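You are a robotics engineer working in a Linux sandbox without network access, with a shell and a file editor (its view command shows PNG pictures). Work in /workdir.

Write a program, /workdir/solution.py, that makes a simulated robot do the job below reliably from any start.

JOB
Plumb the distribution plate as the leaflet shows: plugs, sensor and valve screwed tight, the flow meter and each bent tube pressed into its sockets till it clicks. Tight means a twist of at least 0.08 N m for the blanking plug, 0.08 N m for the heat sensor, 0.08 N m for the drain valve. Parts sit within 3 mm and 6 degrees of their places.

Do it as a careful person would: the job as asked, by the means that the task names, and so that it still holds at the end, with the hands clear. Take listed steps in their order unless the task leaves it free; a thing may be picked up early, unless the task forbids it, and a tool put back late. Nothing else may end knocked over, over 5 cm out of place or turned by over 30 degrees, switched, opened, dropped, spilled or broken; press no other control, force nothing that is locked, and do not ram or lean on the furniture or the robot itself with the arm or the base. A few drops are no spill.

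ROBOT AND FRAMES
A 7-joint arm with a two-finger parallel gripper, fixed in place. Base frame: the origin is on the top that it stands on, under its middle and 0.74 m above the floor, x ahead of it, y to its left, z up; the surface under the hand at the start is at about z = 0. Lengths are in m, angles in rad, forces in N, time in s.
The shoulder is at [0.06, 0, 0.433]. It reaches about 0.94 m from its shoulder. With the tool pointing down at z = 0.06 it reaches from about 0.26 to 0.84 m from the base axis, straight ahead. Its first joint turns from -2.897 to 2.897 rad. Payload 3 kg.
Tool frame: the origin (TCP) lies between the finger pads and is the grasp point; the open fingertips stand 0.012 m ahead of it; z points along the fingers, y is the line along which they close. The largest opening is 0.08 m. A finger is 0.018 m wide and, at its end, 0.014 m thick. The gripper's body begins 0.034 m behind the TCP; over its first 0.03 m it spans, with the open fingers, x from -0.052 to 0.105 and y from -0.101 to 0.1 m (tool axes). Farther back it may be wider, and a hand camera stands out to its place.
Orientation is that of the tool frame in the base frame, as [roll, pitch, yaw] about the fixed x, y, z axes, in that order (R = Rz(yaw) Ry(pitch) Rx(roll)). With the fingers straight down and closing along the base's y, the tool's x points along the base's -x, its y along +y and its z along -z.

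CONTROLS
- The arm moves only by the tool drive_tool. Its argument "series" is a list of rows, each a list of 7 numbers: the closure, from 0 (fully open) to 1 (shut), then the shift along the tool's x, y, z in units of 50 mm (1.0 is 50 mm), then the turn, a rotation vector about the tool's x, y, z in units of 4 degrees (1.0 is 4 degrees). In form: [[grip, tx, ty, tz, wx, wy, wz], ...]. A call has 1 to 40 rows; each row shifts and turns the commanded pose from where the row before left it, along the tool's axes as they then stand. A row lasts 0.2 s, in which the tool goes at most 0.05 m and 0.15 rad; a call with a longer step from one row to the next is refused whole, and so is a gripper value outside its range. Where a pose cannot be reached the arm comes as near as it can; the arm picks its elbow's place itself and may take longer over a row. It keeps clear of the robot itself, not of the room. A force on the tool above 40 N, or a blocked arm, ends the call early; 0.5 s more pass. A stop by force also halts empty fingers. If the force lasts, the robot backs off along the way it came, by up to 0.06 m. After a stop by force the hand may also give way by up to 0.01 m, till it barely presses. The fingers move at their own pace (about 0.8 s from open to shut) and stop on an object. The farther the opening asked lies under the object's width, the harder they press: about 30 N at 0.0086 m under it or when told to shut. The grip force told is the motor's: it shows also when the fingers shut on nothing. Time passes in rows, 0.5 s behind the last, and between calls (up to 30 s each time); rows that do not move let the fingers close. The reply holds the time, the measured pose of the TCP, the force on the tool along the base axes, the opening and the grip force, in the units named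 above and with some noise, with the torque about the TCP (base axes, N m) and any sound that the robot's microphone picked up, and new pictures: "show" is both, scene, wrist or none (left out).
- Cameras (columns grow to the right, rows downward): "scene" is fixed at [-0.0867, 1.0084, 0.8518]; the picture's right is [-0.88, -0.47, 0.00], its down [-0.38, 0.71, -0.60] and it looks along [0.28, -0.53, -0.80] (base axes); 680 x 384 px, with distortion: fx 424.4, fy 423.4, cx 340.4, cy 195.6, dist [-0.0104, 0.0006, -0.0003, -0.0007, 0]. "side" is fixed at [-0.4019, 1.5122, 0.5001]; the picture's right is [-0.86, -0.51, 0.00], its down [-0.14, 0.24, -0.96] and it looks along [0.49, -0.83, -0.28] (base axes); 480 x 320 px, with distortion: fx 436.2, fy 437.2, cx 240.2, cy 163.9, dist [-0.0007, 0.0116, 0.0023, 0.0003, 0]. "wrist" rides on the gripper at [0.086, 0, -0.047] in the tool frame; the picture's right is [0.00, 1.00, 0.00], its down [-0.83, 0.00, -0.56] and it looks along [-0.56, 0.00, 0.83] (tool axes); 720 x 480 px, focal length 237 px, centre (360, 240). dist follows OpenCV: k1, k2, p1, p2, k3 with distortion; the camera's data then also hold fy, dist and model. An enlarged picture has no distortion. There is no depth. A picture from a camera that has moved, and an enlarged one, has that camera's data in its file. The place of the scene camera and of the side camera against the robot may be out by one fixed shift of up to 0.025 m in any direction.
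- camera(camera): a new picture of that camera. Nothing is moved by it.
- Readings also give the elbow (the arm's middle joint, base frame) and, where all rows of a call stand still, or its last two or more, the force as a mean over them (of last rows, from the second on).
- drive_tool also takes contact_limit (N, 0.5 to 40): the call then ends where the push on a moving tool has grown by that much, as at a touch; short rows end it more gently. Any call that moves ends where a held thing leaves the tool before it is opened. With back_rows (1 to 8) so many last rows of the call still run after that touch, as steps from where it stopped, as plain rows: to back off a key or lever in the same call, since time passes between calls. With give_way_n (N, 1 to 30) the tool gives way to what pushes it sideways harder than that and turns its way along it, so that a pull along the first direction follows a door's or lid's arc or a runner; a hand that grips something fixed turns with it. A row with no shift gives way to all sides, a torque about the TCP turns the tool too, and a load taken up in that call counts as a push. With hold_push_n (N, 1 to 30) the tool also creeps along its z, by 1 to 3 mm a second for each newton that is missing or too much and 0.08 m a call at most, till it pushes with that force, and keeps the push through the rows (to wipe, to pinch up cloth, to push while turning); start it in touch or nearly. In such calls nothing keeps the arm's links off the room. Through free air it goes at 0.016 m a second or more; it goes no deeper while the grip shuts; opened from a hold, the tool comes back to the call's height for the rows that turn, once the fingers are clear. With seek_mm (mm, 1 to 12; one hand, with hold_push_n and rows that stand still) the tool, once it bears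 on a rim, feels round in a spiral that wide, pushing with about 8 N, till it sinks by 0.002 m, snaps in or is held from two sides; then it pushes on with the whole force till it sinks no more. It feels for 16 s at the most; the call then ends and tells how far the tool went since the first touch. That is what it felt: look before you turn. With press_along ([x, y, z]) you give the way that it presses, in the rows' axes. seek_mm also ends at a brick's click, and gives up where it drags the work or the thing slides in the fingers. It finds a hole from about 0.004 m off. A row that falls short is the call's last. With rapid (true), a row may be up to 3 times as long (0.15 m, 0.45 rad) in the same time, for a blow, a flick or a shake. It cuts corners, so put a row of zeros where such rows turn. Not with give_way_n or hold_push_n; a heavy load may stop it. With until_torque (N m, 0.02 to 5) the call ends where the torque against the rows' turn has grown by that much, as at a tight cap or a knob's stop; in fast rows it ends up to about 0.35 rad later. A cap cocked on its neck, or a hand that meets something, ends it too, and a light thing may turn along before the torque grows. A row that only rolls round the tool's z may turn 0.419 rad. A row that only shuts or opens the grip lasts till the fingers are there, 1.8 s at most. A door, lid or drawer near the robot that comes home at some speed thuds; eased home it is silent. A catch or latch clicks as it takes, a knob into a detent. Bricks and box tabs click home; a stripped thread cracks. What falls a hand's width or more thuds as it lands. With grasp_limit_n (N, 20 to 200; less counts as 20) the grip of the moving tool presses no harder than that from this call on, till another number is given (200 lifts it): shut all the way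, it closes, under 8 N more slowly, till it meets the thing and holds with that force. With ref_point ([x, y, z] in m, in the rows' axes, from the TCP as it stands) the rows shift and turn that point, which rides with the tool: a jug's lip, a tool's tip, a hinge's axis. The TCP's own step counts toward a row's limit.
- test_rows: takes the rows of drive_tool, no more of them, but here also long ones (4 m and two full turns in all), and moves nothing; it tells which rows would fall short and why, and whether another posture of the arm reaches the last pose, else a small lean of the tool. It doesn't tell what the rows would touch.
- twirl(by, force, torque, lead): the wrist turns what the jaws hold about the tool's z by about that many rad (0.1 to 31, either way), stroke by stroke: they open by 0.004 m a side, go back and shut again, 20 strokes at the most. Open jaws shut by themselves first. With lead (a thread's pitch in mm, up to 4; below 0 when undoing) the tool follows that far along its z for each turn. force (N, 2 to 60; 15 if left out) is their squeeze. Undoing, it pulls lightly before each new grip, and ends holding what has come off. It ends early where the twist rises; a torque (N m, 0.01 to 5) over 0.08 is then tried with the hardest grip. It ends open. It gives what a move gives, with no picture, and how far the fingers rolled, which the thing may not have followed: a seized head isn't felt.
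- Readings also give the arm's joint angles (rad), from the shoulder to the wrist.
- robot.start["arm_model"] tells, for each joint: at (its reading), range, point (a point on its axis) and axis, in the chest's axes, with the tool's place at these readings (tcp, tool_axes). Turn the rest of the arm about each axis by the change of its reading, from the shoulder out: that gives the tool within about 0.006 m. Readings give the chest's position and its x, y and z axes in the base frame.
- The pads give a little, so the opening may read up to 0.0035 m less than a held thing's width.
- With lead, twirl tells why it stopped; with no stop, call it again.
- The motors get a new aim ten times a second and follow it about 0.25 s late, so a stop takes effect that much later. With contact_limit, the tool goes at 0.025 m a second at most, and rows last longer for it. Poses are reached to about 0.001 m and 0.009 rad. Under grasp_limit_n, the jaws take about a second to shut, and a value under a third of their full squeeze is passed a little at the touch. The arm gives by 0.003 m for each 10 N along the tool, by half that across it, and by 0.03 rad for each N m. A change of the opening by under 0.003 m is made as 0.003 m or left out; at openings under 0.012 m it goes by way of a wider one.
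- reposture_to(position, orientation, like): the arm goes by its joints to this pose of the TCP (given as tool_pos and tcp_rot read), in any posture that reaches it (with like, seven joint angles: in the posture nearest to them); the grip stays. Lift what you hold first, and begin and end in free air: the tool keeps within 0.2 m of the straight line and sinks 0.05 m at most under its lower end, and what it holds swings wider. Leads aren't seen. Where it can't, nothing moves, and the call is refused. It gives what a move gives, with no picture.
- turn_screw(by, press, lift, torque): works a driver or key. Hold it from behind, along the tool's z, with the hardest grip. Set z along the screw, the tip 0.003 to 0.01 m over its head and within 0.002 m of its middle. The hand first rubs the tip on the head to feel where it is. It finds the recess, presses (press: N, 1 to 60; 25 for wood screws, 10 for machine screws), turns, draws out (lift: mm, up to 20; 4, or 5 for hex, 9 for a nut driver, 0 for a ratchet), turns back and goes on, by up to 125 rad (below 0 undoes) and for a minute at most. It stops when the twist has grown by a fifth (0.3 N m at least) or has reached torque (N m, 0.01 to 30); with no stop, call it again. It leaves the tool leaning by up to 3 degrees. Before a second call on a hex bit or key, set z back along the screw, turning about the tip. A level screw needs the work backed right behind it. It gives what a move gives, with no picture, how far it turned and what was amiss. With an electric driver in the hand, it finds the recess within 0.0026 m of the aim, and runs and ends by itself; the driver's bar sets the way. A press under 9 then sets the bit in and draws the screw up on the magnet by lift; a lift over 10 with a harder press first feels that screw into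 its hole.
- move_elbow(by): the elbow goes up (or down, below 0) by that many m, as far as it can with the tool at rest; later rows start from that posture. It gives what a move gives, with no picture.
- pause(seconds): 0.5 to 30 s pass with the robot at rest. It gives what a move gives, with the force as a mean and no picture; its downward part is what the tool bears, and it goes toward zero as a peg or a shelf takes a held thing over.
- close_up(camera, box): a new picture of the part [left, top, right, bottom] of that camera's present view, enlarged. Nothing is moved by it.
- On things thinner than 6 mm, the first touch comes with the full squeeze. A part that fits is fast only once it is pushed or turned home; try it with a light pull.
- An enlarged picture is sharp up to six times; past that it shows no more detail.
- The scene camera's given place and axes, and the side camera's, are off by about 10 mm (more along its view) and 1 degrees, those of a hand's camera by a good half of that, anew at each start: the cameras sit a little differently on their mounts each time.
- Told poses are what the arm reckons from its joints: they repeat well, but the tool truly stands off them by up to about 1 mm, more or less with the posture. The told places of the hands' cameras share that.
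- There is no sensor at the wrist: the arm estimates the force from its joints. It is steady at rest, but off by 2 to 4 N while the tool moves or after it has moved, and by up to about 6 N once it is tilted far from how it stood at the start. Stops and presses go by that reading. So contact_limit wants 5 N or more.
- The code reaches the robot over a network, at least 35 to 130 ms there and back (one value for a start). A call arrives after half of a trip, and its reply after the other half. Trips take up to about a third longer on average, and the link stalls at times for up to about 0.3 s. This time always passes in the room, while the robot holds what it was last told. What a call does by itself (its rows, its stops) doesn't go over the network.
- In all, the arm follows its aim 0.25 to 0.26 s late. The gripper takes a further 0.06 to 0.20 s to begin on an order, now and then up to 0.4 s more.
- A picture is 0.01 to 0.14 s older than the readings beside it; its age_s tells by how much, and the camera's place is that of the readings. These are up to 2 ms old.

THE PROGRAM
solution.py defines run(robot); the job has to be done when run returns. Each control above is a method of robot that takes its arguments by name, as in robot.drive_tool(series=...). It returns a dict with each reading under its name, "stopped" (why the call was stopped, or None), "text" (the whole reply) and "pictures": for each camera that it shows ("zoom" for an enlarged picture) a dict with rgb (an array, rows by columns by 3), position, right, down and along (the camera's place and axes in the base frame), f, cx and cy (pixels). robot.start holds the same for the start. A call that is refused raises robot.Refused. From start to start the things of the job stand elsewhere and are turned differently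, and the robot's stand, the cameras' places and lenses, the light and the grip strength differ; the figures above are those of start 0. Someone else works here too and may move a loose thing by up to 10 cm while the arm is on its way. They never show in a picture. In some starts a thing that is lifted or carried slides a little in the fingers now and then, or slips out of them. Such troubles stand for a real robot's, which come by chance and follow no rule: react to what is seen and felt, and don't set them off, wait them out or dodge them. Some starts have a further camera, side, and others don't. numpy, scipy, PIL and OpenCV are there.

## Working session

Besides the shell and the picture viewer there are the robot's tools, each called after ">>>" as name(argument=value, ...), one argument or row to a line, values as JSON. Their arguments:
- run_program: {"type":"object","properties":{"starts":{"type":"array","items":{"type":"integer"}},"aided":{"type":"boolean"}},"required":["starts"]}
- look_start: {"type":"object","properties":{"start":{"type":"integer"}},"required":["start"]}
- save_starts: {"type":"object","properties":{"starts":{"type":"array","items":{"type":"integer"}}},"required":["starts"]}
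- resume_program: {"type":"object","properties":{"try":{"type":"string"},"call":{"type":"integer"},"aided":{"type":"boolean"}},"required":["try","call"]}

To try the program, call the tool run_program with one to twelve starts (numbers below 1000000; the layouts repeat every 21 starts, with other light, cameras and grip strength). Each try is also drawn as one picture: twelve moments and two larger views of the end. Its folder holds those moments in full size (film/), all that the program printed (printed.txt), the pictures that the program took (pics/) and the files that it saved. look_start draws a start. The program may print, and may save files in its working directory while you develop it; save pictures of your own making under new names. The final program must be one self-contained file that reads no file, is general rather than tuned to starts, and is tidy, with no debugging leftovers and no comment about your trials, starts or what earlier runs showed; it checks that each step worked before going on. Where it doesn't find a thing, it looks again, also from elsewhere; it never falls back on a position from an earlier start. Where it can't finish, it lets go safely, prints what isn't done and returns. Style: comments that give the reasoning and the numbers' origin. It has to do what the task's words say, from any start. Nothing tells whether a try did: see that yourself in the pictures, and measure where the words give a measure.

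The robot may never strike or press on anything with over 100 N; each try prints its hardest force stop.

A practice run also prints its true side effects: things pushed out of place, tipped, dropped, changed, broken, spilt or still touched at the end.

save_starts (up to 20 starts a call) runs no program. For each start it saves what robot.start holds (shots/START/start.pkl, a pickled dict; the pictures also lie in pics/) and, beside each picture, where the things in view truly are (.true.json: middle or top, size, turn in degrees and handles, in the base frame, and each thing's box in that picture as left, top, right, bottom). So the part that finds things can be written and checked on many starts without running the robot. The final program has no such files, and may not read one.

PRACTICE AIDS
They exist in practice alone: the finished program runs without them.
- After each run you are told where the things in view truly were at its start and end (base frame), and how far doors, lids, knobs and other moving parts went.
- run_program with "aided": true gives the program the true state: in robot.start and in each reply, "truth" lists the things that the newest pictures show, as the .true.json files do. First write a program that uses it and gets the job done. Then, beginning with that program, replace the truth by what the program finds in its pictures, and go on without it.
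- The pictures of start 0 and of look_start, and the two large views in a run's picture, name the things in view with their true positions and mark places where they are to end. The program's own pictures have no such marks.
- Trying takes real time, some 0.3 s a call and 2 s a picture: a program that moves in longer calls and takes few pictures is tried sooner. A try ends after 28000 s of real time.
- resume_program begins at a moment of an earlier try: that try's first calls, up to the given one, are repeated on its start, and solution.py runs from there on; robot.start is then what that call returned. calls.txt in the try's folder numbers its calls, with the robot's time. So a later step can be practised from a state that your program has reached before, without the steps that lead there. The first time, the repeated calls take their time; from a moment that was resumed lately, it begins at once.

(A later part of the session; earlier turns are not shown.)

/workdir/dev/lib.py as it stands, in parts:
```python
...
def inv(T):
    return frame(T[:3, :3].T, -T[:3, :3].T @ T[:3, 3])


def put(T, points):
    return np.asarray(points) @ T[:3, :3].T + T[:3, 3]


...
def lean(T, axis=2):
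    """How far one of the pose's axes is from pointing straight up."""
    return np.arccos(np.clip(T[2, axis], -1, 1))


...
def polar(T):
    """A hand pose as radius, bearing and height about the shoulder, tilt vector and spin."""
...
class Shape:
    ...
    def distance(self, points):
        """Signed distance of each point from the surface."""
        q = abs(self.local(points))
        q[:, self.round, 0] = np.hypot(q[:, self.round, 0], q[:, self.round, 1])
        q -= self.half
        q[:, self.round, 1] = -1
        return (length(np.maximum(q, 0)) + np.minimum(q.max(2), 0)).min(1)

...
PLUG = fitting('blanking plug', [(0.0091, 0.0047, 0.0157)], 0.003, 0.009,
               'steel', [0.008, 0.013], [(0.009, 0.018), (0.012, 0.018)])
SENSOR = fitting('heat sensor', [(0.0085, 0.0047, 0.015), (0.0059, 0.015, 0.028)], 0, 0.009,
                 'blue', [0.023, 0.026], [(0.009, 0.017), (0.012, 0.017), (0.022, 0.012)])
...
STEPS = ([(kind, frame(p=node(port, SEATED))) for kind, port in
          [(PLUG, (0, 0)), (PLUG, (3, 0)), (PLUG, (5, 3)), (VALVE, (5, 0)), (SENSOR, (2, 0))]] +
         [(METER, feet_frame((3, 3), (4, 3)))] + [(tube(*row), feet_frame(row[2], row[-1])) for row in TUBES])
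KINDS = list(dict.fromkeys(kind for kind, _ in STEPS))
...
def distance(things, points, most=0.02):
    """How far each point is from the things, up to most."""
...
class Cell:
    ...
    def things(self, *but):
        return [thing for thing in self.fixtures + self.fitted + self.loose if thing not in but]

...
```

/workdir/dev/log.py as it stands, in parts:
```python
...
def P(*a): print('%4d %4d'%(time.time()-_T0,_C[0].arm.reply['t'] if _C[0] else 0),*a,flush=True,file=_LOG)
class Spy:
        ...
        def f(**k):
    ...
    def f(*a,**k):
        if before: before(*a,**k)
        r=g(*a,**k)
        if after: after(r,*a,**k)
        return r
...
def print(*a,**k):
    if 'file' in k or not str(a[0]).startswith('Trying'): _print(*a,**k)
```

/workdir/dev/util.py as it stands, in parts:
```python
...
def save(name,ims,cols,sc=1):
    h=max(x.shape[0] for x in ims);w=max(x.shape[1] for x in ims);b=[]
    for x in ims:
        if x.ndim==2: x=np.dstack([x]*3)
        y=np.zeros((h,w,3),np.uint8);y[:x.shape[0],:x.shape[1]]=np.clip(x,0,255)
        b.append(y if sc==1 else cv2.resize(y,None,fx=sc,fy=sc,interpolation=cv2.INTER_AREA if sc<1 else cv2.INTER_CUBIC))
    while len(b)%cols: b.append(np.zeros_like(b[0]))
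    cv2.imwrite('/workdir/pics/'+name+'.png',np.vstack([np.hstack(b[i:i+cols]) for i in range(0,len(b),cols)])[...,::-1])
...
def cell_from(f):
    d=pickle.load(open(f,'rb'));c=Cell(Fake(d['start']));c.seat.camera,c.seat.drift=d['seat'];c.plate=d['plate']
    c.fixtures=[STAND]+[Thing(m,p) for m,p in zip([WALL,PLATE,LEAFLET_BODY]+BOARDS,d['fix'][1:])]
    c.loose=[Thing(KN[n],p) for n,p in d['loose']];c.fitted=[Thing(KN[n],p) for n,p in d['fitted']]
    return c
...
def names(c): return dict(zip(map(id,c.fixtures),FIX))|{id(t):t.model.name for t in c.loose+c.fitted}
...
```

>>> run_program(
  starts=[21,26,27,32,33,41,47,50],
  aided=true,
)

```text
start 21: the program ran to its end; ended at 2681 s after 1922 calls; force stops 0; side effects: none; picture: runs/038_start21/film.png
truly, at the start (base frame, m): blanking plug middle [0.449, 0.419, 0.008], turned -161.0 degrees; blanking plug middle [0.448, 0.339, 0.008], turned -145.0 degrees; blanking plug middle [0.352, 0.007, 0.008], turned 16.0 degrees; heat sensor middle [0.224, 0.291, 0.014], turned 17.0 degrees; drain valve middle [0.19, 0.09, 0.024], turned 90.0 degrees; flow meter middle [0.453, 0.231, 0.014], turned 86.0 degrees; red bent tube middle [0.478, 0.153, 0.025], turned -45.0 degrees; white bent tube middle [0.054, 0.312, 0.026], turned 137.0 degrees; blue bent tube middle [0.444, 0.556, 0.025], turned -9.0 degrees; gold bent tube middle [0.169, 0.599, 0.037], turned 1.0 degrees; green bent tube middle [0.28, 0.757, 0.04], turned -18.0 degrees; orange bent tube middle [0.316, 0.124, 0.051], turned -90.0 degrees; silver bent tube middle [0.281, 0.804, 0.052], turned 34.0 degrees; leaflet middle [0.583, 0.418, 0.133], turned -90.0 degrees
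truly, at the end (base frame, m): blanking plug middle [0.195, 0.58, 0.041], turned 8.0 degrees; blanking plug middle [0.345, 0.33, 0.041], turned 41.0 degrees; blanking plug middle [0.195, 0.43, 0.041], turned 19.0 degrees; heat sensor middle [0.195, 0.48, 0.047], turned -71.0 degrees; drain valve middle [0.195, 0.33, 0.052], turned -142.0 degrees; flow meter middle [0.345, 0.405, 0.049], turned -90.0 degrees; red bent tube middle [-0.018, 0.422, 0.025], turned 30.0 degrees; white bent tube middle [0.27, 0.505, 0.054], turned -90.0 degrees; blue bent tube middle [0.245, 0.38, 0.053], turned 90.0 degrees; gold bent tube middle [0.271, 0.379, 0.065], turned -90.0 degrees; green bent tube middle [0.271, 0.504, 0.065], turned -90.0 degrees; orange bent tube middle [0.246, 0.554, 0.075], turned -90.0 degrees; silver bent tube middle [0.294, 0.404, 0.076], turned -90.0 degrees; leaflet middle [0.583, 0.418, 0.133], turned -90.0 degrees
Not done: orange tube.

start 26: the program ran to its end; ended at 2254 s after 1567 calls; force stops 0; side effects: none; picture: runs/038_start26/film.png
truly, at the start (base frame, m): blanking plug middle [0.31, -0.112, 0.008], turned -145.0 degrees; blanking plug middle [0.074, -0.225, 0.008], turned -176.0 degrees; blanking plug middle [0.251, -0.14, 0.008], turned 165.0 degrees; heat sensor middle [0.376, -0.078, 0.014], turned -29.0 degrees; drain valve middle [0.165, -0.497, 0.019], turned 16.0 degrees; flow meter middle [0.536, -0.42, 0.021], turned 19.0 degrees; red bent tube middle [0.215, -0.482, 0.025], turned 72.0 degrees; white bent tube middle [0.2, -0.3, 0.03], turned -135.0 degrees; blue bent tube middle [0.66, -0.28, 0.029], turned -180.0 degrees; gold bent tube middle [0.709, -0.272, 0.041], turned -117.0 degrees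; green bent tube middle [0.757, -0.281, 0.04], turned -108.0 degrees; orange bent tube middle [0.351, -0.411, 0.034], turned 89.0 degrees; silver bent tube middle [0.804, -0.281, 0.052], turned -56.0 degrees; leaflet middle [0.455, -0.574, 0.133], turned -180.0 degrees
truly, at the end (base frame, m): blanking plug middle [0.43, -0.195, 0.041], turned -82.0 degrees; blanking plug middle [0.58, -0.195, 0.041], turned -148.0 degrees; blanking plug middle [0.33, -0.345, 0.041], turned -109.0 degrees; heat sensor middle [0.48, -0.195, 0.047], turned 40.0 degrees; drain valve middle [0.33, -0.195, 0.052], turned -76.0 degrees; flow meter middle [0.405, -0.345, 0.049], turned 0.0 degrees; red bent tube middle [0.555, -0.345, 0.053], turned 0.0 degrees; white bent tube middle [0.505, -0.27, 0.054], turned 0.0 degrees; blue bent tube middle [0.38, -0.245, 0.053], turned 0.0 degrees; gold bent tube middle [0.379, -0.271, 0.065], turned -180.0 degrees; green bent tube middle [0.506, -0.269, 0.065], turned 0.0 degrees; orange bent tube middle [0.554, -0.246, 0.075], turned 180.0 degrees; silver bent tube middle [0.406, -0.296, 0.076], turned 0.0 degrees; leaflet middle [0.455, -0.574, 0.133], turned -180.0 degrees
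All parts are fitted.

start 27: the program ran to its end; ended at 2303 s after 1370 calls; force stops 0; side effects: none; picture: runs/038_start27/film.png
truly, at the start (base frame, m): blanking plug middle [0.232, 0.189, 0.008], turned 73.0 degrees; blanking plug middle [0.346, 0.279, 0.009], turned 179.0 degrees; blanking plug middle [0.41, 0.463, 0.008], turned 42.0 degrees; heat sensor middle [0.465, 0.131, 0.014], turned 106.0 degrees; drain valve middle [0.503, 0.053, 0.019], turned -53.0 degrees; flow meter middle [0.419, 0.309, 0.014], turned 170.0 degrees; red bent tube middle [0.476, 0.194, 0.025], turned 4.0 degrees; white bent tube middle [0.147, 0.321, 0.026], turned 63.0 degrees; blue bent tube middle [0.12, 0.6, 0.025], turned 166.0 degrees; gold bent tube middle [0.272, 0.709, 0.041], turned -27.0 degrees; green bent tube middle [0.281, 0.757, 0.04], turned -18.0 degrees; orange bent tube middle [0.316, 0.124, 0.051], turned -90.0 degrees; silver bent tube middle [0.281, 0.804, 0.052], turned 34.0 degrees; leaflet middle [0.582, 0.509, 0.133], turned -90.0 degrees
truly, at the end (base frame, m): blanking plug middle [0.195, 0.58, 0.041], turned -18.0 degrees; blanking plug middle [0.153, 0.415, 0.01], turned 179.0 degrees; blanking plug middle [0.195, 0.43, 0.041], turned -32.0 degrees; heat sensor middle [0.195, 0.48, 0.047], turned -105.0 degrees; drain valve middle [0.195, 0.33, 0.052], turned 88.0 degrees; flow meter middle [0.345, 0.405, 0.049], turned -90.0 degrees; red bent tube middle [0.345, 0.555, 0.053], turned 90.0 degrees; white bent tube middle [0.27, 0.505, 0.054], turned 90.0 degrees; blue bent tube middle [0.245, 0.38, 0.053], turned -90.0 degrees; gold bent tube middle [0.271, 0.379, 0.065], turned -90.0 degrees; green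 bent tube middle [0.271, 0.504, 0.065], turned -90.0 degrees; orange bent tube middle [0.246, 0.554, 0.075], turned -90.0 degrees; silver bent tube middle [0.294, 0.404, 0.076], turned -90.0 degrees; leaflet middle [0.582, 0.509, 0.133], turned -90.0 degrees
Not done: orange tube.

start 32: the program ran to its end; ended at 2547 s after 1536 calls; force stops 0; side effects: none; picture: runs/038_start32/film.png
truly, at the start (base frame, m): blanking plug middle [0.268, 0.008, 0.008], turned -85.0 degrees; blanking plug middle [0.32, 0.017, 0.008], turned -66.0 degrees; blanking plug middle [0.447, -0.106, 0.008], turned 106.0 degrees; heat sensor middle [0.152, -0.221, 0.014], turned 3.0 degrees; drain valve middle [0.378, -0.053, 0.023], turned -54.0 degrees; flow meter middle [0.48, -0.052, 0.021], turned -22.0 degrees; red bent tube middle [0.246, 0.165, 0.025], turned -153.0 degrees; white bent tube middle [0.324, 0.241, 0.026], turned 103.0 degrees; blue bent tube middle [0.595, 0.072, 0.025], turned 145.0 degrees; gold bent tube middle [0.623, 0.308, 0.041], turned -72.0 degrees; green bent tube middle [0.663, 0.336, 0.04], turned -63.0 degrees; orange bent tube middle [0.277, -0.256, 0.024], turned 100.0 degrees; silver bent tube middle [0.697, 0.369, 0.052], turned -11.0 degrees; leaflet middle [0.658, -0.088, 0.133], turned -134.0 degrees
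truly, at the end (base frame, m): blanking plug middle [0.477, 0.272, 0.041], turned -8.0 degrees; blanking plug middle [0.371, 0.166, 0.041], turned 137.0 degrees; heat sensor middle [0.407, 0.201, 0.047], turned 179.0 degrees; drain valve middle [0.301, 0.095, 0.052], turned 21.0 degrees; flow meter middle [0.46, 0.042, 0.049], turned -135.0 degrees; red bent tube middle [0.566, 0.148, 0.053], turned 45.0 degrees; white bent tube middle [0.477, 0.166, 0.054], turned 45.0 degrees; blue bent tube middle [0.371, 0.095, 0.053], turned -135.0 degrees; gold bent tube middle [0.389, 0.076, 0.065], turned -135.0 degrees; green bent tube middle [0.477, 0.164, 0.065], turned -135.0 degrees; orange bent tube middle [0.495, 0.218, 0.075], turned -135.0 degrees; silver bent tube middle [0.423, 0.078, 0.076], turned -135.0 degrees; leaflet middle [0.658, -0.088, 0.133], turned -134.0 degrees; block barb middle [0.743, 0.537, 0.02], turned 45.0 degrees; mounting spring middle [0.772, 0.503, 0.013], turned -135.0 degrees; thumb nut middle [0.801, 0.475, 0.012], turned 45.0 degrees
Not done: orange tube.

start 33: the program ran to its end; ended at 3203 s after 1901 calls; force stops 0; side effects: none; picture: runs/038_start33/film.png
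truly, at the start (base frame, m): blanking plug middle [0.358, 0.224, 0.008], turned 163.0 degrees; blanking plug middle [0.405, -0.229, 0.008], turned 13.0 degrees; blanking plug middle [0.487, -0.086, 0.008], turned 15.0 degrees; heat sensor middle [0.484, -0.26, 0.014], turned -147.0 degrees; drain valve middle [0.264, -0.248, 0.019], turned -169.0 degrees; flow meter middle [0.421, -0.088, 0.022], turned 135.0 degrees; red bent tube middle [0.62, 0.058, 0.025], turned 44.0 degrees; white bent tube middle [0.25, 0.158, 0.026], turned 32.0 degrees; blue bent tube middle [0.535, -0.087, 0.025], turned -46.0 degrees; gold bent tube middle [0.505, 0.297, 0.04], turned -67.0 degrees; green bent tube middle [0.698, 0.301, 0.04], turned -63.0 degrees; orange bent tube middle [0.276, -0.171, 0.051], turned -135.0 degrees; silver bent tube middle [0.732, 0.334, 0.052], turned -11.0 degrees; leaflet middle [0.714, -0.086, 0.133], turned -136.0 degrees
truly, at the end (base frame, m): blanking plug middle [0.407, 0.131, 0.041], turned -6.0 degrees; blanking plug middle [0.513, 0.237, 0.041], turned 175.0 degrees; blanking plug middle [0.528, 0.28, 0.008], turned -49.0 degrees; heat sensor middle [0.65, 0.171, 0.009], turned -139.0 degrees; drain valve middle [0.336, 0.06, 0.052], turned 106.0 degrees; flow meter middle [0.495, 0.007, 0.049], turned 45.0 degrees; red bent tube middle [0.601, 0.113, 0.053], turned -135.0 degrees; white bent tube middle [0.513, 0.131, 0.054], turned 45.0 degrees; blue bent tube middle [0.407, 0.06, 0.053], turned 45.0 degrees; gold bent tube middle [0.424, 0.044, 0.065], turned 45.0 degrees; green bent tube middle [0.513, 0.129, 0.065], turned -135.0 degrees; orange bent tube middle [0.374, -0.295, 0.016], turned -38.0 degrees; silver bent tube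 middle [0.461, 0.042, 0.076], turned 45.0 degrees
Not done: gold tube, silver tube, orange tube.

start 41: the program ran to its end; ended at 2478 s after 1595 calls; force stops 0; side effects: none; picture: runs/038_start41/film.png
truly, at the start (base frame, m): blanking plug middle [0.338, 0.239, 0.008], turned 9.0 degrees; blanking plug middle [0.25, 0.19, 0.008], turned 178.0 degrees; blanking plug middle [0.371, 0.031, 0.008], turned 66.0 degrees; heat sensor middle [0.278, -0.249, 0.014], turned -103.0 degrees; drain valve middle [0.478, -0.234, 0.019], turned 113.0 degrees; flow meter middle [0.633, 0.026, 0.021], turned 88.0 degrees; red bent tube middle [0.517, -0.208, 0.025], turned -50.0 degrees; white bent tube middle [0.354, -0.071, 0.03], turned -90.0 degrees; blue bent tube middle [0.665, 0.269, 0.029], turned -135.0 degrees; gold bent tube middle [0.694, 0.308, 0.041], turned -72.0 degrees; green bent tube middle [0.734, 0.336, 0.04], turned -63.0 degrees; orange bent tube middle [0.311, -0.136, 0.051], turned -135.0 degrees; silver bent tube middle [0.767, 0.369, 0.052], turned -11.0 degrees
truly, at the end (base frame, m): blanking plug middle [0.548, 0.272, 0.041], turned 42.0 degrees; blanking plug middle [0.442, 0.166, 0.041], turned 166.0 degrees; heat sensor middle [0.477, 0.201, 0.047], turned 19.0 degrees; drain valve middle [0.371, 0.095, 0.052], turned 43.0 degrees; flow meter middle [0.53, 0.042, 0.049], turned 45.0 degrees; red bent tube middle [0.636, 0.148, 0.053], turned 45.0 degrees; white bent tube middle [0.548, 0.166, 0.054], turned 45.0 degrees; blue bent tube middle [0.442, 0.095, 0.053], turned -135.0 degrees; gold bent tube middle [0.46, 0.079, 0.065], turned 45.0 degrees; green bent tube middle [0.548, 0.164, 0.065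], turned -135.0 degrees; orange bent tube middle [0.765, 0.174, 0.014], turned -11.0 degrees; silver bent tube middle [0.494, 0.078, 0.076], turned -135.0 degrees; leaflet middle [0.728, -0.084, 0.133], turned -135.0 degrees; thumb nut middle [0.871, 0.475, 0.012], turned 45.0 degrees; mounting spring middle [0.843, 0.503, 0.013], turned -135.0 degrees; block barb middle [0.813, 0.537, 0.02], turned 45.0 degrees
Not done: orange tube.

start 47: the program ran to its end; ended at 2301 s after 1646 calls; force stops 0; side effects: none; picture: runs/038_start47/film.png
truly, at the start (base frame, m): blanking plug middle [0.31, -0.112, 0.008], turned -145.0 degrees; blanking plug middle [0.074, -0.225, 0.008], turned -176.0 degrees; blanking plug middle [0.251, -0.14, 0.008], turned 165.0 degrees; heat sensor middle [0.376, -0.078, 0.014], turned -29.0 degrees; drain valve middle [0.165, -0.497, 0.019], turned 16.0 degrees; flow meter middle [0.536, -0.42, 0.021], turned 19.0 degrees; red bent tube middle [0.215, -0.482, 0.025], turned 72.0 degrees; white bent tube middle [0.2, -0.3, 0.03], turned -135.0 degrees; blue bent tube middle [0.66, -0.28, 0.029], turned 180.0 degrees; gold bent tube middle [0.709, -0.272, 0.041], turned -117.0 degrees; green bent tube middle [0.757, -0.281, 0.04], turned -108.0 degrees; orange bent tube middle [0.351, -0.411, 0.034], turned 89.0 degrees; silver bent tube middle [0.804, -0.281, 0.052], turned -56.0 degrees; leaflet middle [0.455, -0.574, 0.133], turned -180.0 degrees
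truly, at the end (base frame, m): blanking plug middle [0.58, -0.195, 0.041], turned -178.0 degrees; blanking plug middle [0.33, -0.345, 0.041], turned -120.0 degrees; blanking plug middle [0.43, -0.195, 0.041], turned 75.0 degrees; heat sensor middle [0.48, -0.195, 0.047], turned -162.0 degrees; drain valve middle [0.33, -0.195, 0.052], turned -100.0 degrees; flow meter middle [0.405, -0.345, 0.049], turned -180.0 degrees; red bent tube middle [0.555, -0.345, 0.053], turned -180.0 degrees; white bent tube middle [0.505, -0.27, 0.054], turned 0.0 degrees; blue bent tube middle [0.38, -0.245, 0.053], turned 0.0 degrees; gold bent tube middle [0.381, -0.269, 0.065], turned 0.0 degrees; green bent tube middle [0.506, -0.269, 0.065], turned 0.0 degrees; orange bent tube middle [0.554, -0.246, 0.075], turned 180.0 degrees; silver bent tube middle [0.404, -0.294, 0.076], turned -180.0 degrees; leaflet middle [0.455, -0.574, 0.133], turned -180.0 degrees
All parts are fitted.

start 50: the simulator could not run this start; take another
```

```bash
cd /workdir; grep -H GAVEUP runs/038_*/log.txt | cut -c1-220; for d in runs/038_*; do echo $d $(tail -n1 $d/log.txt | cut -c1-12); grep -h EXC $d/log.txt | grep -v dropped | awk '{$1=$2=$3=$4=$5="";print}' | cut -c1-110 | sort | uniq -c; done
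```

```text
runs/038_start21/log.txt:2475 2009 GAVEUP 8 [('red bent tube', array([-0.02,  0.42,  0.03]), 0)]
runs/038_start27/log.txt:1445  619 GAVEUP 2 [('blanking plug', array([0.2 , 0.58, 0.04]), 0), ('blanking plug', array([0.15, 0.41, 0.01]), 90), ('blanking plug', array([0.2 , 0.43, 0.04]), 0)]
runs/038_start32/log.txt:1767  902 GAVEUP 2 [('blanking plug', array([0.48, 0.27, 0.04]), 0), ('blanking plug', array([0.37, 0.17, 0.04]), 0), ('blanking plug', array([ 0.44, -0.07,  0.01]), 90)]
runs/038_start33/log.txt: 656  521 GAVEUP 2 [('blanking plug', array([0.41, 0.13, 0.04]), 0), ('blanking plug', array([0.51, 0.24, 0.04]), 0), ('blanking plug', array([0.53, 0.28, 0.01]), 180)]
runs/038_start33/log.txt:2382 1422 GAVEUP 4 [('heat sensor', array([0.68, 0.07, 0.01]), 90)]
runs/038_start33/log.txt:5142 3171 GAVEUP 12 [('orange bent tube', array([ 0.37, -0.29,  0.02]), 109)]
runs/038_start41/log.txt:4798 2446 GAVEUP 12 [('orange bent tube', array([0.77, 0.17, 0.01]), 106)]
runs/038_start50/log.txt:18252 2184 GAVEUP 11 [('silver bent tube', array([0.47, 0.14, 0.07]), 94)]
runs/038_start21 3368 2679 SE
      1      the flow meter has been moved | advance take last_look
      1      the flow meter is not where it was | advance first_move locate
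runs/038_start26 3568 2252 SE
      1      the orange tube did not click | advance
      1      the silver tube has been moved | advance take last_look
      1      the silver tube is not in the fingers | advance take check_hold check_hold
      1      there is no way to take hold of the blanking plug | advance
runs/038_start27 3608 2300 SE
      1      the red tube has slid too far in the fingers | advance lower_in aim
      8      there is no way to take hold of the blanking plug | advance
      1      there is no way to take hold of the heat sensor | advance
runs/038_start32 3773 2544 SE
      1      the red tube did not click | advance
     11      there is no way to take hold of the blanking plug | advance
runs/038_start33 5142 3171 GA
      2      the drain valve is not in the fingers | advance set_down carry_to carry_to check_hold check_hold
      1      the orange tube is not in the fingers | advance lower_in carry_to carry_to check_hold check_hold
      1      the silver tube did not click | advance
      9      there is no way to take hold of the blanking plug | advance
      8      there is no way to take hold of the heat sensor | advance
      8      there is no way to take hold of the orange tube | advance
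runs/038_start41 4798 2446 GA
      1      the blanking plug is not in the fingers | advance lift_off lift_off check_hold check_hold
      1      the flow meter has been moved | advance take last_look
      8      there is no way to take hold of the orange tube | advance
runs/038_start47 2914 2299 SE
      1      the blanking plug has been moved | advance take last_look
      1      the blanking plug is not where it was | advance first_move locate
      1      the gold tube is not in the fingers | advance lift_off lift_off check_hold check_hold
      1      the orange tube did not click | advance
      1      the silver tube is not in the fingers | advance lift_off lift_off check_hold check_hold
runs/038_start50 18252 2184 G
      2      the silver tube has been moved | advance take last_look
      4      the silver tube is not in the fingers | advance take check_hold check_hold
      1      there is no clear way to a pose | advance take travel
      1      there is no way to take hold of the silver tube | advance
```

```bash
cd /workdir; awk '{d=$1-p; if (d>150) print "GAP",d,prev,"\n   ->",$0; p=$1; prev=$0}' runs/038_start50/log.txt | cut -c1-220; tail -n 45 runs/038_start50/log.txt | cut -c1-170; tail -5 runs/038_start50/printed.txt; tail -3 runs/038_start50/calls.txt; ps aux --sort=-%cpu | head -5 | cut -c1-150
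```

```text
GAP 1286 2709 2147 inspect silver 0.48 [347.06 -63.66  35.42] lean 85 err [-118.8 -207.8  -33.6] tilt 84.7/94 
   -> 3995 2147 plan silver 4.92 t32/52 hold [-0. -0. 84.] !orange True
GAP 5388 4021 2184 inspect orange 0.74 [ 305.31 -153.32   51.14] lean 0 err [ 0.6  1.7 -1.2] tilt 0.0/0 
   -> 9409 2184 aside orange None
GAP 8843 9409 2184 aside orange None 
   -> 18252 2184 plan silver None None
2379 1878 stock ['orange'] doubt ['silver']
2379 1878   truth [([466.0, 144.0, 69.0], 94)]
2399 1895 inspect silver 0.45 [396.38 -57.32  24.56] lean 99 err [ -69.7 -201.4  -44.4] tilt 99.0/94
2417 1909 inspect silver 0.49 [339.77 -53.21  23.65] lean 89 err [-126.1 -197.3  -45.4] tilt 88.8/94
2436 1909 plan silver 2.07 t28/60 hold [10. -0. 84.] False
2449 1935    REFUSED 1381 reposture_to it found no way there; nothing moved
2451 1937    REFUSED 1382 reposture_to it found no way there; nothing moved
2452 1938    REFUSED 1383 reposture_to it found no way there; nothing moved
2453 1939    REFUSED 1384 reposture_to it found no way there; nothing moved
2453 1940    REFUSED 1385 reposture_to it found no way there; nothing moved
2454 1940    REFUSED 1385 reposture_to it found no way there; nothing moved
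2454 1941    REFUSED 1386 reposture_to it found no way there; nothing moved
2454 1941    REFUSED 1386 reposture_to it found no way there; nothing moved
2454 1941    REFUSED 1386 reposture_to it found no way there; nothing moved
2454 1941    NOHOP 1386 [ 0.25 -0.06  0.15 -0.35 -0.36 -2.27] [ 1.79  0.75 -0.91  2.88  2.51  0.13  0.81] [ 1.77  0.74 -0.91  2.88  2.49  0.14  0.78]
2457 1945    wrist out [ 0.23 -0.06  0.07 -0.35 -0.36 -2.27] True
2459 1945   hover [0.47 0.55 0.49 0.26] [29. 32. 33. 33.] [-0.18 -0.37  0.22]
2464 1951    STOP 1397 drive_tool stopped in row 1: the force on the tool passed its limit at 40 N (the readings are from af [304.6 -33.5  31. ] [-0.5, 2.9, -0.3]
2464 1952 EXC call 1397 the silver tube is not in the fingers | advance take check_hold check_hold
2466 1955 search silver [ 0.37 -0.09  0.03]
2495 1972 stock ['orange'] doubt ['silver', 'silver', 'silver']
2495 1972   truth [([466.0, 144.0, 69.0], 94)]
2520 1991 inspect silver 0.39 [404.79 -50.5   18.34] lean 89 err [ -61.3 -194.6  -50.7] tilt 89.0/94
2538 2005 inspect silver 0.43 [ 607.48 -123.39   89.92] lean 89 err [ 141.4 -267.5   20.9] tilt 89.2/94
2557 2023 inspect silver 0.38 [601.31 -91.02  49.53] lean 153 err [ 135.4 -235.1  -19.3] tilt 152.6/94
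2575 2041 inspect silver 0.45 [681.52 -12.12  56.25] lean 160 err [ 215.5 -156.2  -12.6] tilt 160.1/94
2578 2041 plan silver 2.71 t46/24 hold [90.  0. 43.] lean90 False
2589 2057   hover [0.5  0.59 0.41 0.24] [22. 24. 24. 27.] [-0.19 -0.01 -0.4 ]
2593 2063 EXC call 1462 the silver tube is not in the fingers | advance take check_hold check_hold
2596 2066 search silver [ 0.69 -0.03  0.1 ]
2618 2083 stock ['orange'] doubt ['silver', 'silver']
2618 2083   truth [([466.0, 144.0, 69.0], 94)]
2640 2097 inspect silver 0.57 [397.44 -57.75  17.51] lean 89 err [ -68.7 -201.9  -51.5] tilt 89.3/94
2658 2109 inspect silver 0.48 [340.19 -52.25  23.07] lean 89 err [-125.7 -196.4  -45.9] tilt 88.9/94
2669 2109 plan silver 1.90 t29/60 hold [-20.  -0.  84.] False
2685 2133    wrist out [ 0.22 -0.07  0.07 -0.41 -0.31  0.85] True
2687 2133   hover [0.35 0.59 0.53 0.18] [34. 28. 35. 30.] [ 0.84 -1.04  1.03]
2687 2133 EXC call 1503 the silver tube has been moved | advance take last_look
2709 2147 inspect silver 0.48 [347.06 -63.66  35.42] lean 85 err [-118.8 -207.8  -33.6] tilt 84.7/94
3995 2147 plan silver 4.92 t32/52 hold [-0. -0. 84.] !orange True
4021 2184 inspect orange 0.74 [ 305.31 -153.32   51.14] lean 0 err [ 0.6  1.7 -1.2] tilt 0.0/0
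9409 2184 aside orange None
18252 2184 plan silver None None
18252 2184 EXC call 1519 there is no way to take hold of the silver tube | advance
18252 2184 GAVEUP 11 [('silver bent tube', array([0.47, 0.14, 0.07]), 94)]
USER       PID %CPU %MEM    VSZ   RSS TTY      STAT START   TIME COMMAND
root     10119  0.8  0.0      0     0 ?        I    20:42   0:00 [kworker/0:1-cgroup_pidlist_destroy]
root         1  0.4  0.3  67280 14360 ?        S<Ll 06:05   3:34 /process_api --firecracker-init --addr 0.0.0.0:2024 --max-ws-buffer-size 32768 --bloc
root     10143  0.1  0.0      0     0 ?        I    20:43   0:00 [kdamond.0]tail: cannot open 'runs/038_start50/calls.txt' for reading: No such file or directory
```

```bash
cd /workdir; for s in 21 26 27 32 33 41 47; do awk -v s=$s '{d=$1-p; if (d>150) print s,"GAP",d,$0; p=$1; prev=$0}' runs/038_start$s/log.txt | cut -c1-160; done | head -20; grep -n -B22 "GAVEUP" runs/038_start21/log.txt | cut -c1-160 | grep -v "hover\|inhand"
```

```text
26 GAP 399  681  222 plan plug None None
26 GAP 347 1054  258 plan plug 3.12 t7/8 hold [-1.  0.  8.] lean50 rough BOLD False
27 GAP 181  896  499 plan plug None None
27 GAP 157 1078  540 plan plug None None
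27 GAP 162 1271  578 plan plug None None
41 GAP 277 2974 2164 plan orange None None
41 GAP 271 3281 2204 plan orange None None
41 GAP 236 3546 2243 plan orange None None
41 GAP 214 3791 2285 plan orange None None
41 GAP 160 3984 2324 plan orange None None
41 GAP 242 4255 2365 plan orange None None
41 GAP 220 4499 2404 plan orange None None
41 GAP 263 4798 2446 plan orange None None
269-2329 1868 plan red 3.60 t26/58 hold [-25.   0.  23.] lean6 False
270-2335 1878    wrist out [ 0.4   1.67  0.06  0.19 -0.42  0.4 ] True
272-2341 1884 took call 1362 w 13.7 short [ 0.06  0.   -0.03]
274-2367 1907 set down, call 1378
275-2376 1916    wrist out [ 0.37  1.65  0.17  0.31 -0.38  0.69] True
276-2384 1920 inspect red 0.87 [-14.63 409.98   7.03] lean 90 err [-0.7  1.1  0. ] tilt 90.3/90
277-2385 1920 plan red 3.60 t25/58 hold [-25.   0.  23.] lean6 False
278-2391 1929    wrist out [ 0.41  1.68  0.06  0.21 -0.39  0.48] True
280-2397 1936 took call 1399 w 13.6 short [ 0.07  0.   -0.01]
282-2423 1958 set down, call 1415
283-2431 1967    wrist out [ 0.37  1.66  0.17  0.31 -0.38  0.69] True
284-2439 1971 inspect red 0.87 [-14.35 414.72   6.67] lean 91 err [-0.4  0.9 -0.3] tilt 91.0/90
285-2441 1971 plan red 3.67 t26/58 hold [-25.   0.  23.] lean6 False
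286-2446 1980    wrist out [ 0.41  1.67  0.06  0.19 -0.41  0.41] True
288-2452 1987 took call 1436 w 13.7 short [-0.01  0.    0.8 ]
290-2475 2009 set down, call 1452
291:2475 2009 GAVEUP 8 [('red bent tube', array([-0.02,  0.42,  0.03]), 0)]
```

```bash
cd /workdir; for x in "27 plug" "32 plug" "33 plug" "33 sensor" "33 orange" "41 orange"; do set -- $x; echo "== $x"; n=$(grep -n "GAVEUP.*$2" runs/038_start$1/log.txt | head -1 | cut -d: -f1); head -$n runs/038_start$1/log.txt | tac | awk '/DROP/{print;exit}{print}' | tac | grep -v "hover\|wrist out\|truth\|stock\|search\|inhand" | awk '{$1="";print}' | cut -c1-130 | awk 'NR<=7{print} {l[NR]=$0} END{print "...";print l[NR-1]}'; done; cat dev/q1.py | head -30; sed -n '40,80p' dev/util.py
```

```text
== 27 plug
 441 DROP plug hop [152.5 419.9 97.2] plate [ 34.96 -117.26 97. ]
 447 EXC call 242 dropped | advance set_down carry_to carry_to travel cross_over hop _drop
 475 inspect plug 0.30 [245.25 329.87 35.77] lean 7 err [ 50.2 -100.1 -5.2] tilt 7.0/0
 490 inspect plug 0.52 [152.58 414.73 9.4 ] lean 91 err [-0.4 -0.3 -0.6] tilt 91.3/90
 499 inspect plug 0.55 [152.55 414.66 9.71] lean 90 err [-0.5 -0.3 -0.3] tilt 90.2/90
 499 plan plug None None
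 499 EXC call 275 there is no way to take hold of the blanking plug | advance
...
 619 EXC call 296 there is no way to take hold of the blanking plug | advance
== 32 plug
 148 DROP plug hop [449. -43.1 89.8] plate [118.04 128.63 89.92]
 154 EXC call 106 dropped | advance lower_in carry_to carry_to travel cross_over hop _drop
 181 inspect plug 0.54 [440.5 -72.07 9.2 ] lean 93 err [-0.5 0.9 -0.8] tilt 92.9/90
 200 inspect plug 0.63 [440.8 -72.39 9.88] lean 91 err [-0.2 0.6 -0.1] tilt 90.6/90
 200 plan plug 3.16 t7/0 hold [0. 0. 9.] lean90 !flow m False
 242 inspect meter 0.75 [480. -50.88 20.7 ] lean 0 err [ 0. 1.1 -0.3] tilt 0.0/0
 242 aside meter 1.00 t0/0 hold [ 0. 0. 35.]
...
 902 EXC call 430 there is no way to take hold of the blanking plug | advance
== 33 plug
 357 DROP gold hop [460.1 311. 142.5] plate [-140.88 -163.53 142.38]
 363 EXC call 261 dropped | advance set_down carry_to carry_to travel cross_over hop _drop
 393 inspect plug 0.57 [527.02 281.16 8.51] lean 176 err [-1. 1.2 0.5] tilt 176.1/180
 393 plan plug None None
 393 EXC call 277 there is no way to take hold of the blanking plug | advance
 404 inspect plug 0.61 [527.07 281.09 8.11] lean 175 err [-0.9 1.1 0.1] tilt 175.3/180
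 404 plan plug None None
...
 521 EXC call 353 there is no way to take hold of the blanking plug | advance
== 33 sensor
 1061 DROP sensor hop [492.8 68.5 264.2] plate [ 7.73 30.85 264.1 ]
 1061 SOUND 717 ['heard: thud']
 1066 EXC call 720 dropped | advance lower_in carry_to carry_to travel cross_over hop _drop
 1098 inspect sensor 0.53 [681.43 70.82 9.36] lean 91 err [-0.6 0.8 0.4] tilt 91.0/90
 1117 inspect sensor 0.51 [681.77 71.05 9.63] lean 92 err [-0.2 1.1 0.6] tilt 91.5/90
 1117 plan sensor None None
 1117 EXC call 763 there is no way to take hold of the heat sensor | advance
...
 1422 EXC call 829 there is no way to take hold of the heat sensor | advance
== 33 orange
 2627 DROP silver hop [667.6 224.1 212.2] plate [-225.88 44.75 212.08]
 2627 SOUND 1675 ['heard: thud']
 2633 EXC call 1678 dropped | advance lower_in carry_to carry_to travel cross_over hop _drop
 2662 inspect silver 0.86 [659.62 273.53 27.4 ] lean 89 err [ 0.7 -1.6 0.4] tilt 89.1/90
 2662 plan silver 2.55 t49/40 hold [-90. -0. 63.] True
 2687 took call 1705 w 14.0 short [0.3 0. 0.6]
 2720 bear 12 True [-0.1 -0.9 0.2] z 5.0
...
 3171 EXC call 1894 there is no way to take hold of the orange tube | advance
== 41 orange
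 2128 DROP orange hop [589.2 103.9 233.7] plate [-34.44 73.42 233.7 ]
 2128 SOUND 1518 ['heard: thud']
 2134 EXC call 1521 dropped | advance lower_in carry_to carry_to travel cross_over hop _drop
 2164 inspect orange 0.87 [766.8 170.09 32.01] lean 105 err [ 0.1 2.2 -1. ] tilt 104.7/106
 2164 plan orange None None
 2164 EXC call 1543 there is no way to take hold of the orange tube | advance
 2204 inspect orange 0.89 [766.85 169.92 32.45] lean 105 err [ 0.1 2.3 -0.5] tilt 105.3/106
...
 2446 EXC call 1592 there is no way to take hold of the orange tube | advance
import os;os.environ['OMP_NUM_THREADS']=os.environ['OPENBLAS_NUM_THREADS']='1'
from util import *
A=pickle.load(open('close_e,plug.pkl','rb'))
for f in 'close_meter,or.pkl','close_meter,se.pkl':
    B=pickle.load(open(f,'rb'));keys={(r[0],r[1]) for r in B}
    A=[r for r in A if (r[0],r[1]) not in keys]+B
def world(s):
    d,c=load(s)
    c.loose=[Thing([k for k in KINDS if k.name==r[1]][0],r[6] if r[5] else true_pose(r[7])) for r in A if r[0]==s]
    for t in d['truth']:
        k=kind_of(t)
        if not any(p.model is k and length(put(p.pose,k.middle)-t['centre'])<.04 for p in c.loose): c.loose.append(Thing(k,true_pose(t)))
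    return c
def settle(kind,pose):
    r=max(kind.rests,key=lambda rest: rest[2, :3] @ pose[2, :3]);return on_table(kind,pose @ frame(swing(r[2, :3], pose[2, :3])))
def say(m,part):
    if not m: return '-'
    h=part.pose@m.turn@m.grip.hand;e=m.goal@m.grip.hand
    return '%.2f t%d/%d'%(m.cost,tilt(h)/DEG,tilt(e)/DEG)+(' lean%d'%(lean(m.goal)/DEG) if lean(m.goal)>.1 else '')+(' rough' if m.grip.rough else '')+''.join(' !'+b.model.name[:6] for b in m.blockers)
def one(s):
    c=world(s);o=[];t0=time.time()
    for kind,place in STEPS:
        t=time.time();part=[p for p in c.loose if p.model is kind][0];g=Grips(kind);P=c.plate@place
        m=plan_fitting(c,part,g,P);p=plan_parking(c,part,g,(m.cost-.3) if m else 8)
        if not m or m.cost>.7 or p or time.time()-t>4: o.append('%s(%d) %s'%(kind.name.split()[kind.screwed or kind is METER],lean(part.pose)/DEG,say(m,part))+(' P '+say(p,part) if p else '')+(' %ds'%(time.time()-t) if time.time()-t>4 else ''))
        c.loose.remove(part);c.fitted.append(Thing(kind,P))
    return '%d %ds | '%(s,time.time()-t0)+' | '.join(o)
if __name__=='__main__':
  for r in pmap(one,list(map(int,sys.argv[1:])) or STARTS): print(r,flush=True)
def load(s,run=None):
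    f=sorted(glob.glob(f'/workdir/runs/{run or "01[89]"}_start{s}/data.pkl'))[-1]
    d=pickle.load(open(f,'rb'));c=Cell(Fake(d['start']));c.seat.camera,c.seat.drift=d['seat'];c.plate=d['plate']
    c.fixtures=[Thing(m,p) for m,p in zip([STAND.model,WALL,PLATE,LEAFLET_BODY]+BOARDS,d['fix'])]
    return d,c
STARTS=[s for s in range(21,42) if glob.glob(f'/workdir/runs/01[89]_start{s}/data.pkl')]
def error(k,T,truth):
    tr=[t for t in truth if kind_of(t) is k]
    def cen(T):
        H=[P for kk,P in STEPS if kk is k][0][:3,:3];s=k.skin@H.T;return put(T,((s.min(0)+s.max(0))/2)@H)
    return min((length(cen(T)-t['centre'])*1e3,abs(lean(T)/DEG-t['tilt'])) for t in tr)
def pmap(f,xs):
    import multiprocessing as mp
    cv2.setNumThreads(1)
    with mp.Pool(2) as p:
        for r in p.imap(f,xs): yield r
KN={k.name:k for k in KINDS}
def cell_from(f):
    d=pickle.load(open(f,'rb'));c=Cell(Fake(d['start']));c.seat.camera,c.seat.drift=d['seat'];c.plate=d['plate']
    c.fixtures=[STAND]+[Thing(m,p) for m,p in zip([WALL,PLATE,LEAFLET_BODY]+BOARDS,d['fix'][1:])]
    c.loose=[Thing(KN[n],p) for n,p in d['loose']];c.fitted=[Thing(KN[n],p) for n,p in d['fitted']]
    return c
def ck(run,i=-1): return sorted(glob.glob(f'/workdir/runs/{run}/k*_cell.pkl'))[i]
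FIX=['stand','wall','plate','leaflet','b0','b1','b2']
def names(c): return dict(zip(map(id,c.fixtures),FIX))|{id(t):t.model.name for t in c.loose+c.fitted}
def run_survey(run):
    """The cell, survey views and layout truth of a logged try."""
    D=f'/workdir/runs/{run}/';s=int(run.split('start')[1])
    key='/workdir/cache/%s.pkl'%'_'.join('%.4f'%x for x in json.load(open(D+'pics/000_scene.json'))['position'])
    c=cell_from(key);c.loose=[];V=[]
    for f in sorted(glob.glob(D+'pics/*_zoom.json')):
        j=json.load(open(f))
        if abs(j['f']-354.9)>1 or abs(j['cy']-360)>1:
            if len(V)>12 and length(np.array(j['position'])[2:])<.5: break
            continue
        R=Rotation.from_matrix(np.c_[j['right'],j['down'],j['along']]).as_matrix();hand=frame(R,j['position'])@inv(CAMERA)
        V.append(View({**j,'rgb':cv2.imread(f[:-4]+'png')[...,::-1].copy()},c.seat.place(hand),hand,0.08))
    return c,V[1:17],TRUTH[s%21]
try: TRUTH=pickle.load(open('/workdir/dev/truths.pkl','rb'))
except OSError:
    TRUTH={}
```

```bash
cd /workdir/dev; cat > w1.py <<'EOF'
import os;os.environ['OMP_NUM_THREADS']=os.environ['OPENBLAS_NUM_THREADS']='1'
from util import *
def state(run,call):
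    fs=sorted(glob.glob(f'/workdir/runs/{run}/k*_cell.pkl'));f=[f for f in fs if int(f.split('/')[-1][1:5])<call][-1];return cell_from(f)
CASES=[('038_start27',296,PLUG,2),('038_start32',430,PLUG,2),('038_start33',353,PLUG,2),('038_start33',829,SENSOR,4),('038_start33',1894,KINDS[-1],12),('038_start41',1592,KINDS[-1],12)]
def case(i):
    run,call,k,s=CASES[i];c=state(run,call);p=max([p for p in c.loose if p.model is k],key=lambda p:lean(p.pose));return c,p,c.plate@STEPS[s][1]
if __name__=='__main__':
  ims=[]
  for i in range(6):
    c,p,pl=case(i);N=names(c);P=inv(c.plate)@p.pose
    print(CASES[i][:2],p.model.name,put(P,p.model.middle)*1e3,'axis',P[:3,2],'r %.2f'%polar(p.pose)[0],{N[id(t)]:round(d*1e3,1) for t in c.things(p) if (d:=distance([t],put(p.pose,p.model.skin),.06).min())<.06})
    m=put(P,p.model.middle);g=np.stack(np.meshgrid(np.linspace(-.15,.15,150)+m[0],np.linspace(.15,-.15,150)+m[1]),-1);im=np.zeros((150,150,3))
    for z in np.arange(.002,.14,.006):
        pts=put(c.plate,np.dstack([g,np.full((150,150),z)]))
        im[distance(c.things(p),pts,.003)<.001]=60+z*1400;im[distance([p],pts,.003)<.001]=(255,z*2000,0)
    ims.append(im)
  save('m',ims,3,2.5)
EOF
python3 w1.py; grep -n "plan\|aside\|DROP\|inspect" ../runs/038_start32/log.txt | sed -n 8,40p | cut -c1-140
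```

```text
('038_start27', 296) blanking plug [  40.14 -116.95    9.48] axis [ 1.   -0.03 -0.  ] r 0.43 {'plate': np.float64(7.9), 'blanking plug': np.float64(35.7), 'white tube': np.float64(46.4)}
('038_start32', 430) blanking plug [144.45 143.42   9.82] axis [ 0.39  0.92 -0.01] r 0.38 {'plate': np.float64(33.8), 'leaflet': np.float64(57.8), 'b1': np.float64(31.5), 'drain valve': np.float64(45.2)}
('038_start33', 353) blanking plug [-166.97  -95.31    7.97] axis [ 0.02 -0.05 -1.  ] r 0.55 {'plate': np.float64(4.7), 'b0': np.float64(8.4), 'blanking plug': np.float64(37.9)}
('038_start33', 829) heat sensor [-127.25  163.      9.37] axis [ 0.71  0.7  -0.01] r 0.63 {'plate': np.float64(48.7), 'leaflet': np.float64(22.5), 'b0': np.float64(57.0), 'red tube': np.float64(29.2)}
('038_start33', 1894) orange tube [352.78 208.04  34.3 ] axis [ 0.7   0.63 -0.33] r 0.40 {'b1': np.float64(0.9)}
('038_start41', 1592) orange tube [-206.67  152.41   32.94] axis [ 0.44  0.86 -0.26] r 0.72 {'plate': np.float64(12.3), 'leaflet': np.float64(7.7), 'b0': np.float64(0.6), 'red tube': np.float64(39.7)}
23: 177  148 DROP plug hop [449.  -43.1  89.8] plate [118.04 128.63  89.92]
29: 220  181 inspect plug 0.54 [440.5  -72.07   9.2 ] lean 93 err [-0.5  0.9 -0.8] tilt 92.9/90
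31: 243  200 inspect plug 0.63 [440.8  -72.39   9.88] lean 91 err [-0.2  0.6 -0.1] tilt 90.6/90
32: 317  200 plan plug 3.16 t7/0 hold [0. 0. 9.] lean90 !flow m False
33: 356  242 inspect meter 0.75 [480.   -50.88  20.7 ] lean 0 err [ 0.   1.1 -0.3] tilt 0.0/0
34: 357  242 aside meter 1.00 t0/0 hold [ 0.  0. 35.]
39: 422  298 inspect plug 0.55 [440.94 -72.3    9.83] lean 91 err [-0.1  0.7 -0.2] tilt 90.7/90
40: 520  298 plan plug None None
43: 550  340 inspect plug 0.57 [440.89 -72.24   9.39] lean 91 err [-0.1  0.8 -0.6] tilt 90.6/90
44: 619  340 plan plug None None
46: 649  378 inspect plug 0.65 [364.86 116.4   33.5 ] lean 178 err [-0.1  0.4 -0.5] tilt 178.3/180
47: 652  378 plan plug 3.85 t43/45 hold [0. 0. 9.] lean90 False
54: 712  433 inspect plug 0.58 [373.89 372.37   9.62] lean 94 err [-1.1  0.4  0.6] tilt 94.1/90
55: 712  433 plan plug 2.73 t49/27 hold [ 0.  0. 12.] lean17 False
60: 775  480 inspect plug 0.71 [362.26 383.19   7.85] lean 0 err [-0.7  0.2 -0.2] tilt 0.1/0
61: 776  480 plan plug 0.29 t0/0 hold [ 0.  0. 12.] True
68: 847  538 inspect plug 0.55 [440.83 -72.15   9.6 ] lean 93 err [-0.2  0.8 -0.4] tilt 92.8/90
69: 927  538 plan plug None None
72: 962  584 inspect plug 0.59 [440.85 -72.24   9.67] lean 91 err [-0.1  0.8 -0.3] tilt 90.8/90
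73:1049  584 plan plug None None
76:1086  628 inspect plug 0.59 [441.01 -72.04   9.27] lean 93 err [ 0.   1.  -0.7] tilt 92.7/90
77:1140  628 plan plug None None
80:1177  675 inspect plug 0.61 [441.01 -72.02   9.17] lean 91 err [ 0.   1.  -0.8] tilt 91.0/90
81:1247  675 plan plug None None
84:1276  720 inspect plug 0.57 [440.88 -72.13   9.56] lean 92 err [-0.1  0.9 -0.4] tilt 92.5/90
85:1329  720 plan plug None None
88:1360  766 inspect plug 0.61 [441.01 -72.12   9.37] lean 91 err [ 0.   0.9 -0.6] tilt 90.9/90
89:1429  766 plan plug None None
92:1460  811 inspect plug 0.60 [441.17 -71.86   9.23] lean 92 err [ 0.2  1.1 -0.8] tilt 92.2/90
93:1529  811 plan plug None None
96:1564  857 inspect plug 0.61 [440.8  -72.19   9.68] lean 91 err [-0.2  0.8 -0.3] tilt 90.7/90
97:1637  857 plan plug None None
100:1676  902 inspect plug 0.58 [441.05 -71.86   9.41] lean 92 err [ 0.   1.1 -0.6] tilt 92.2/90
```

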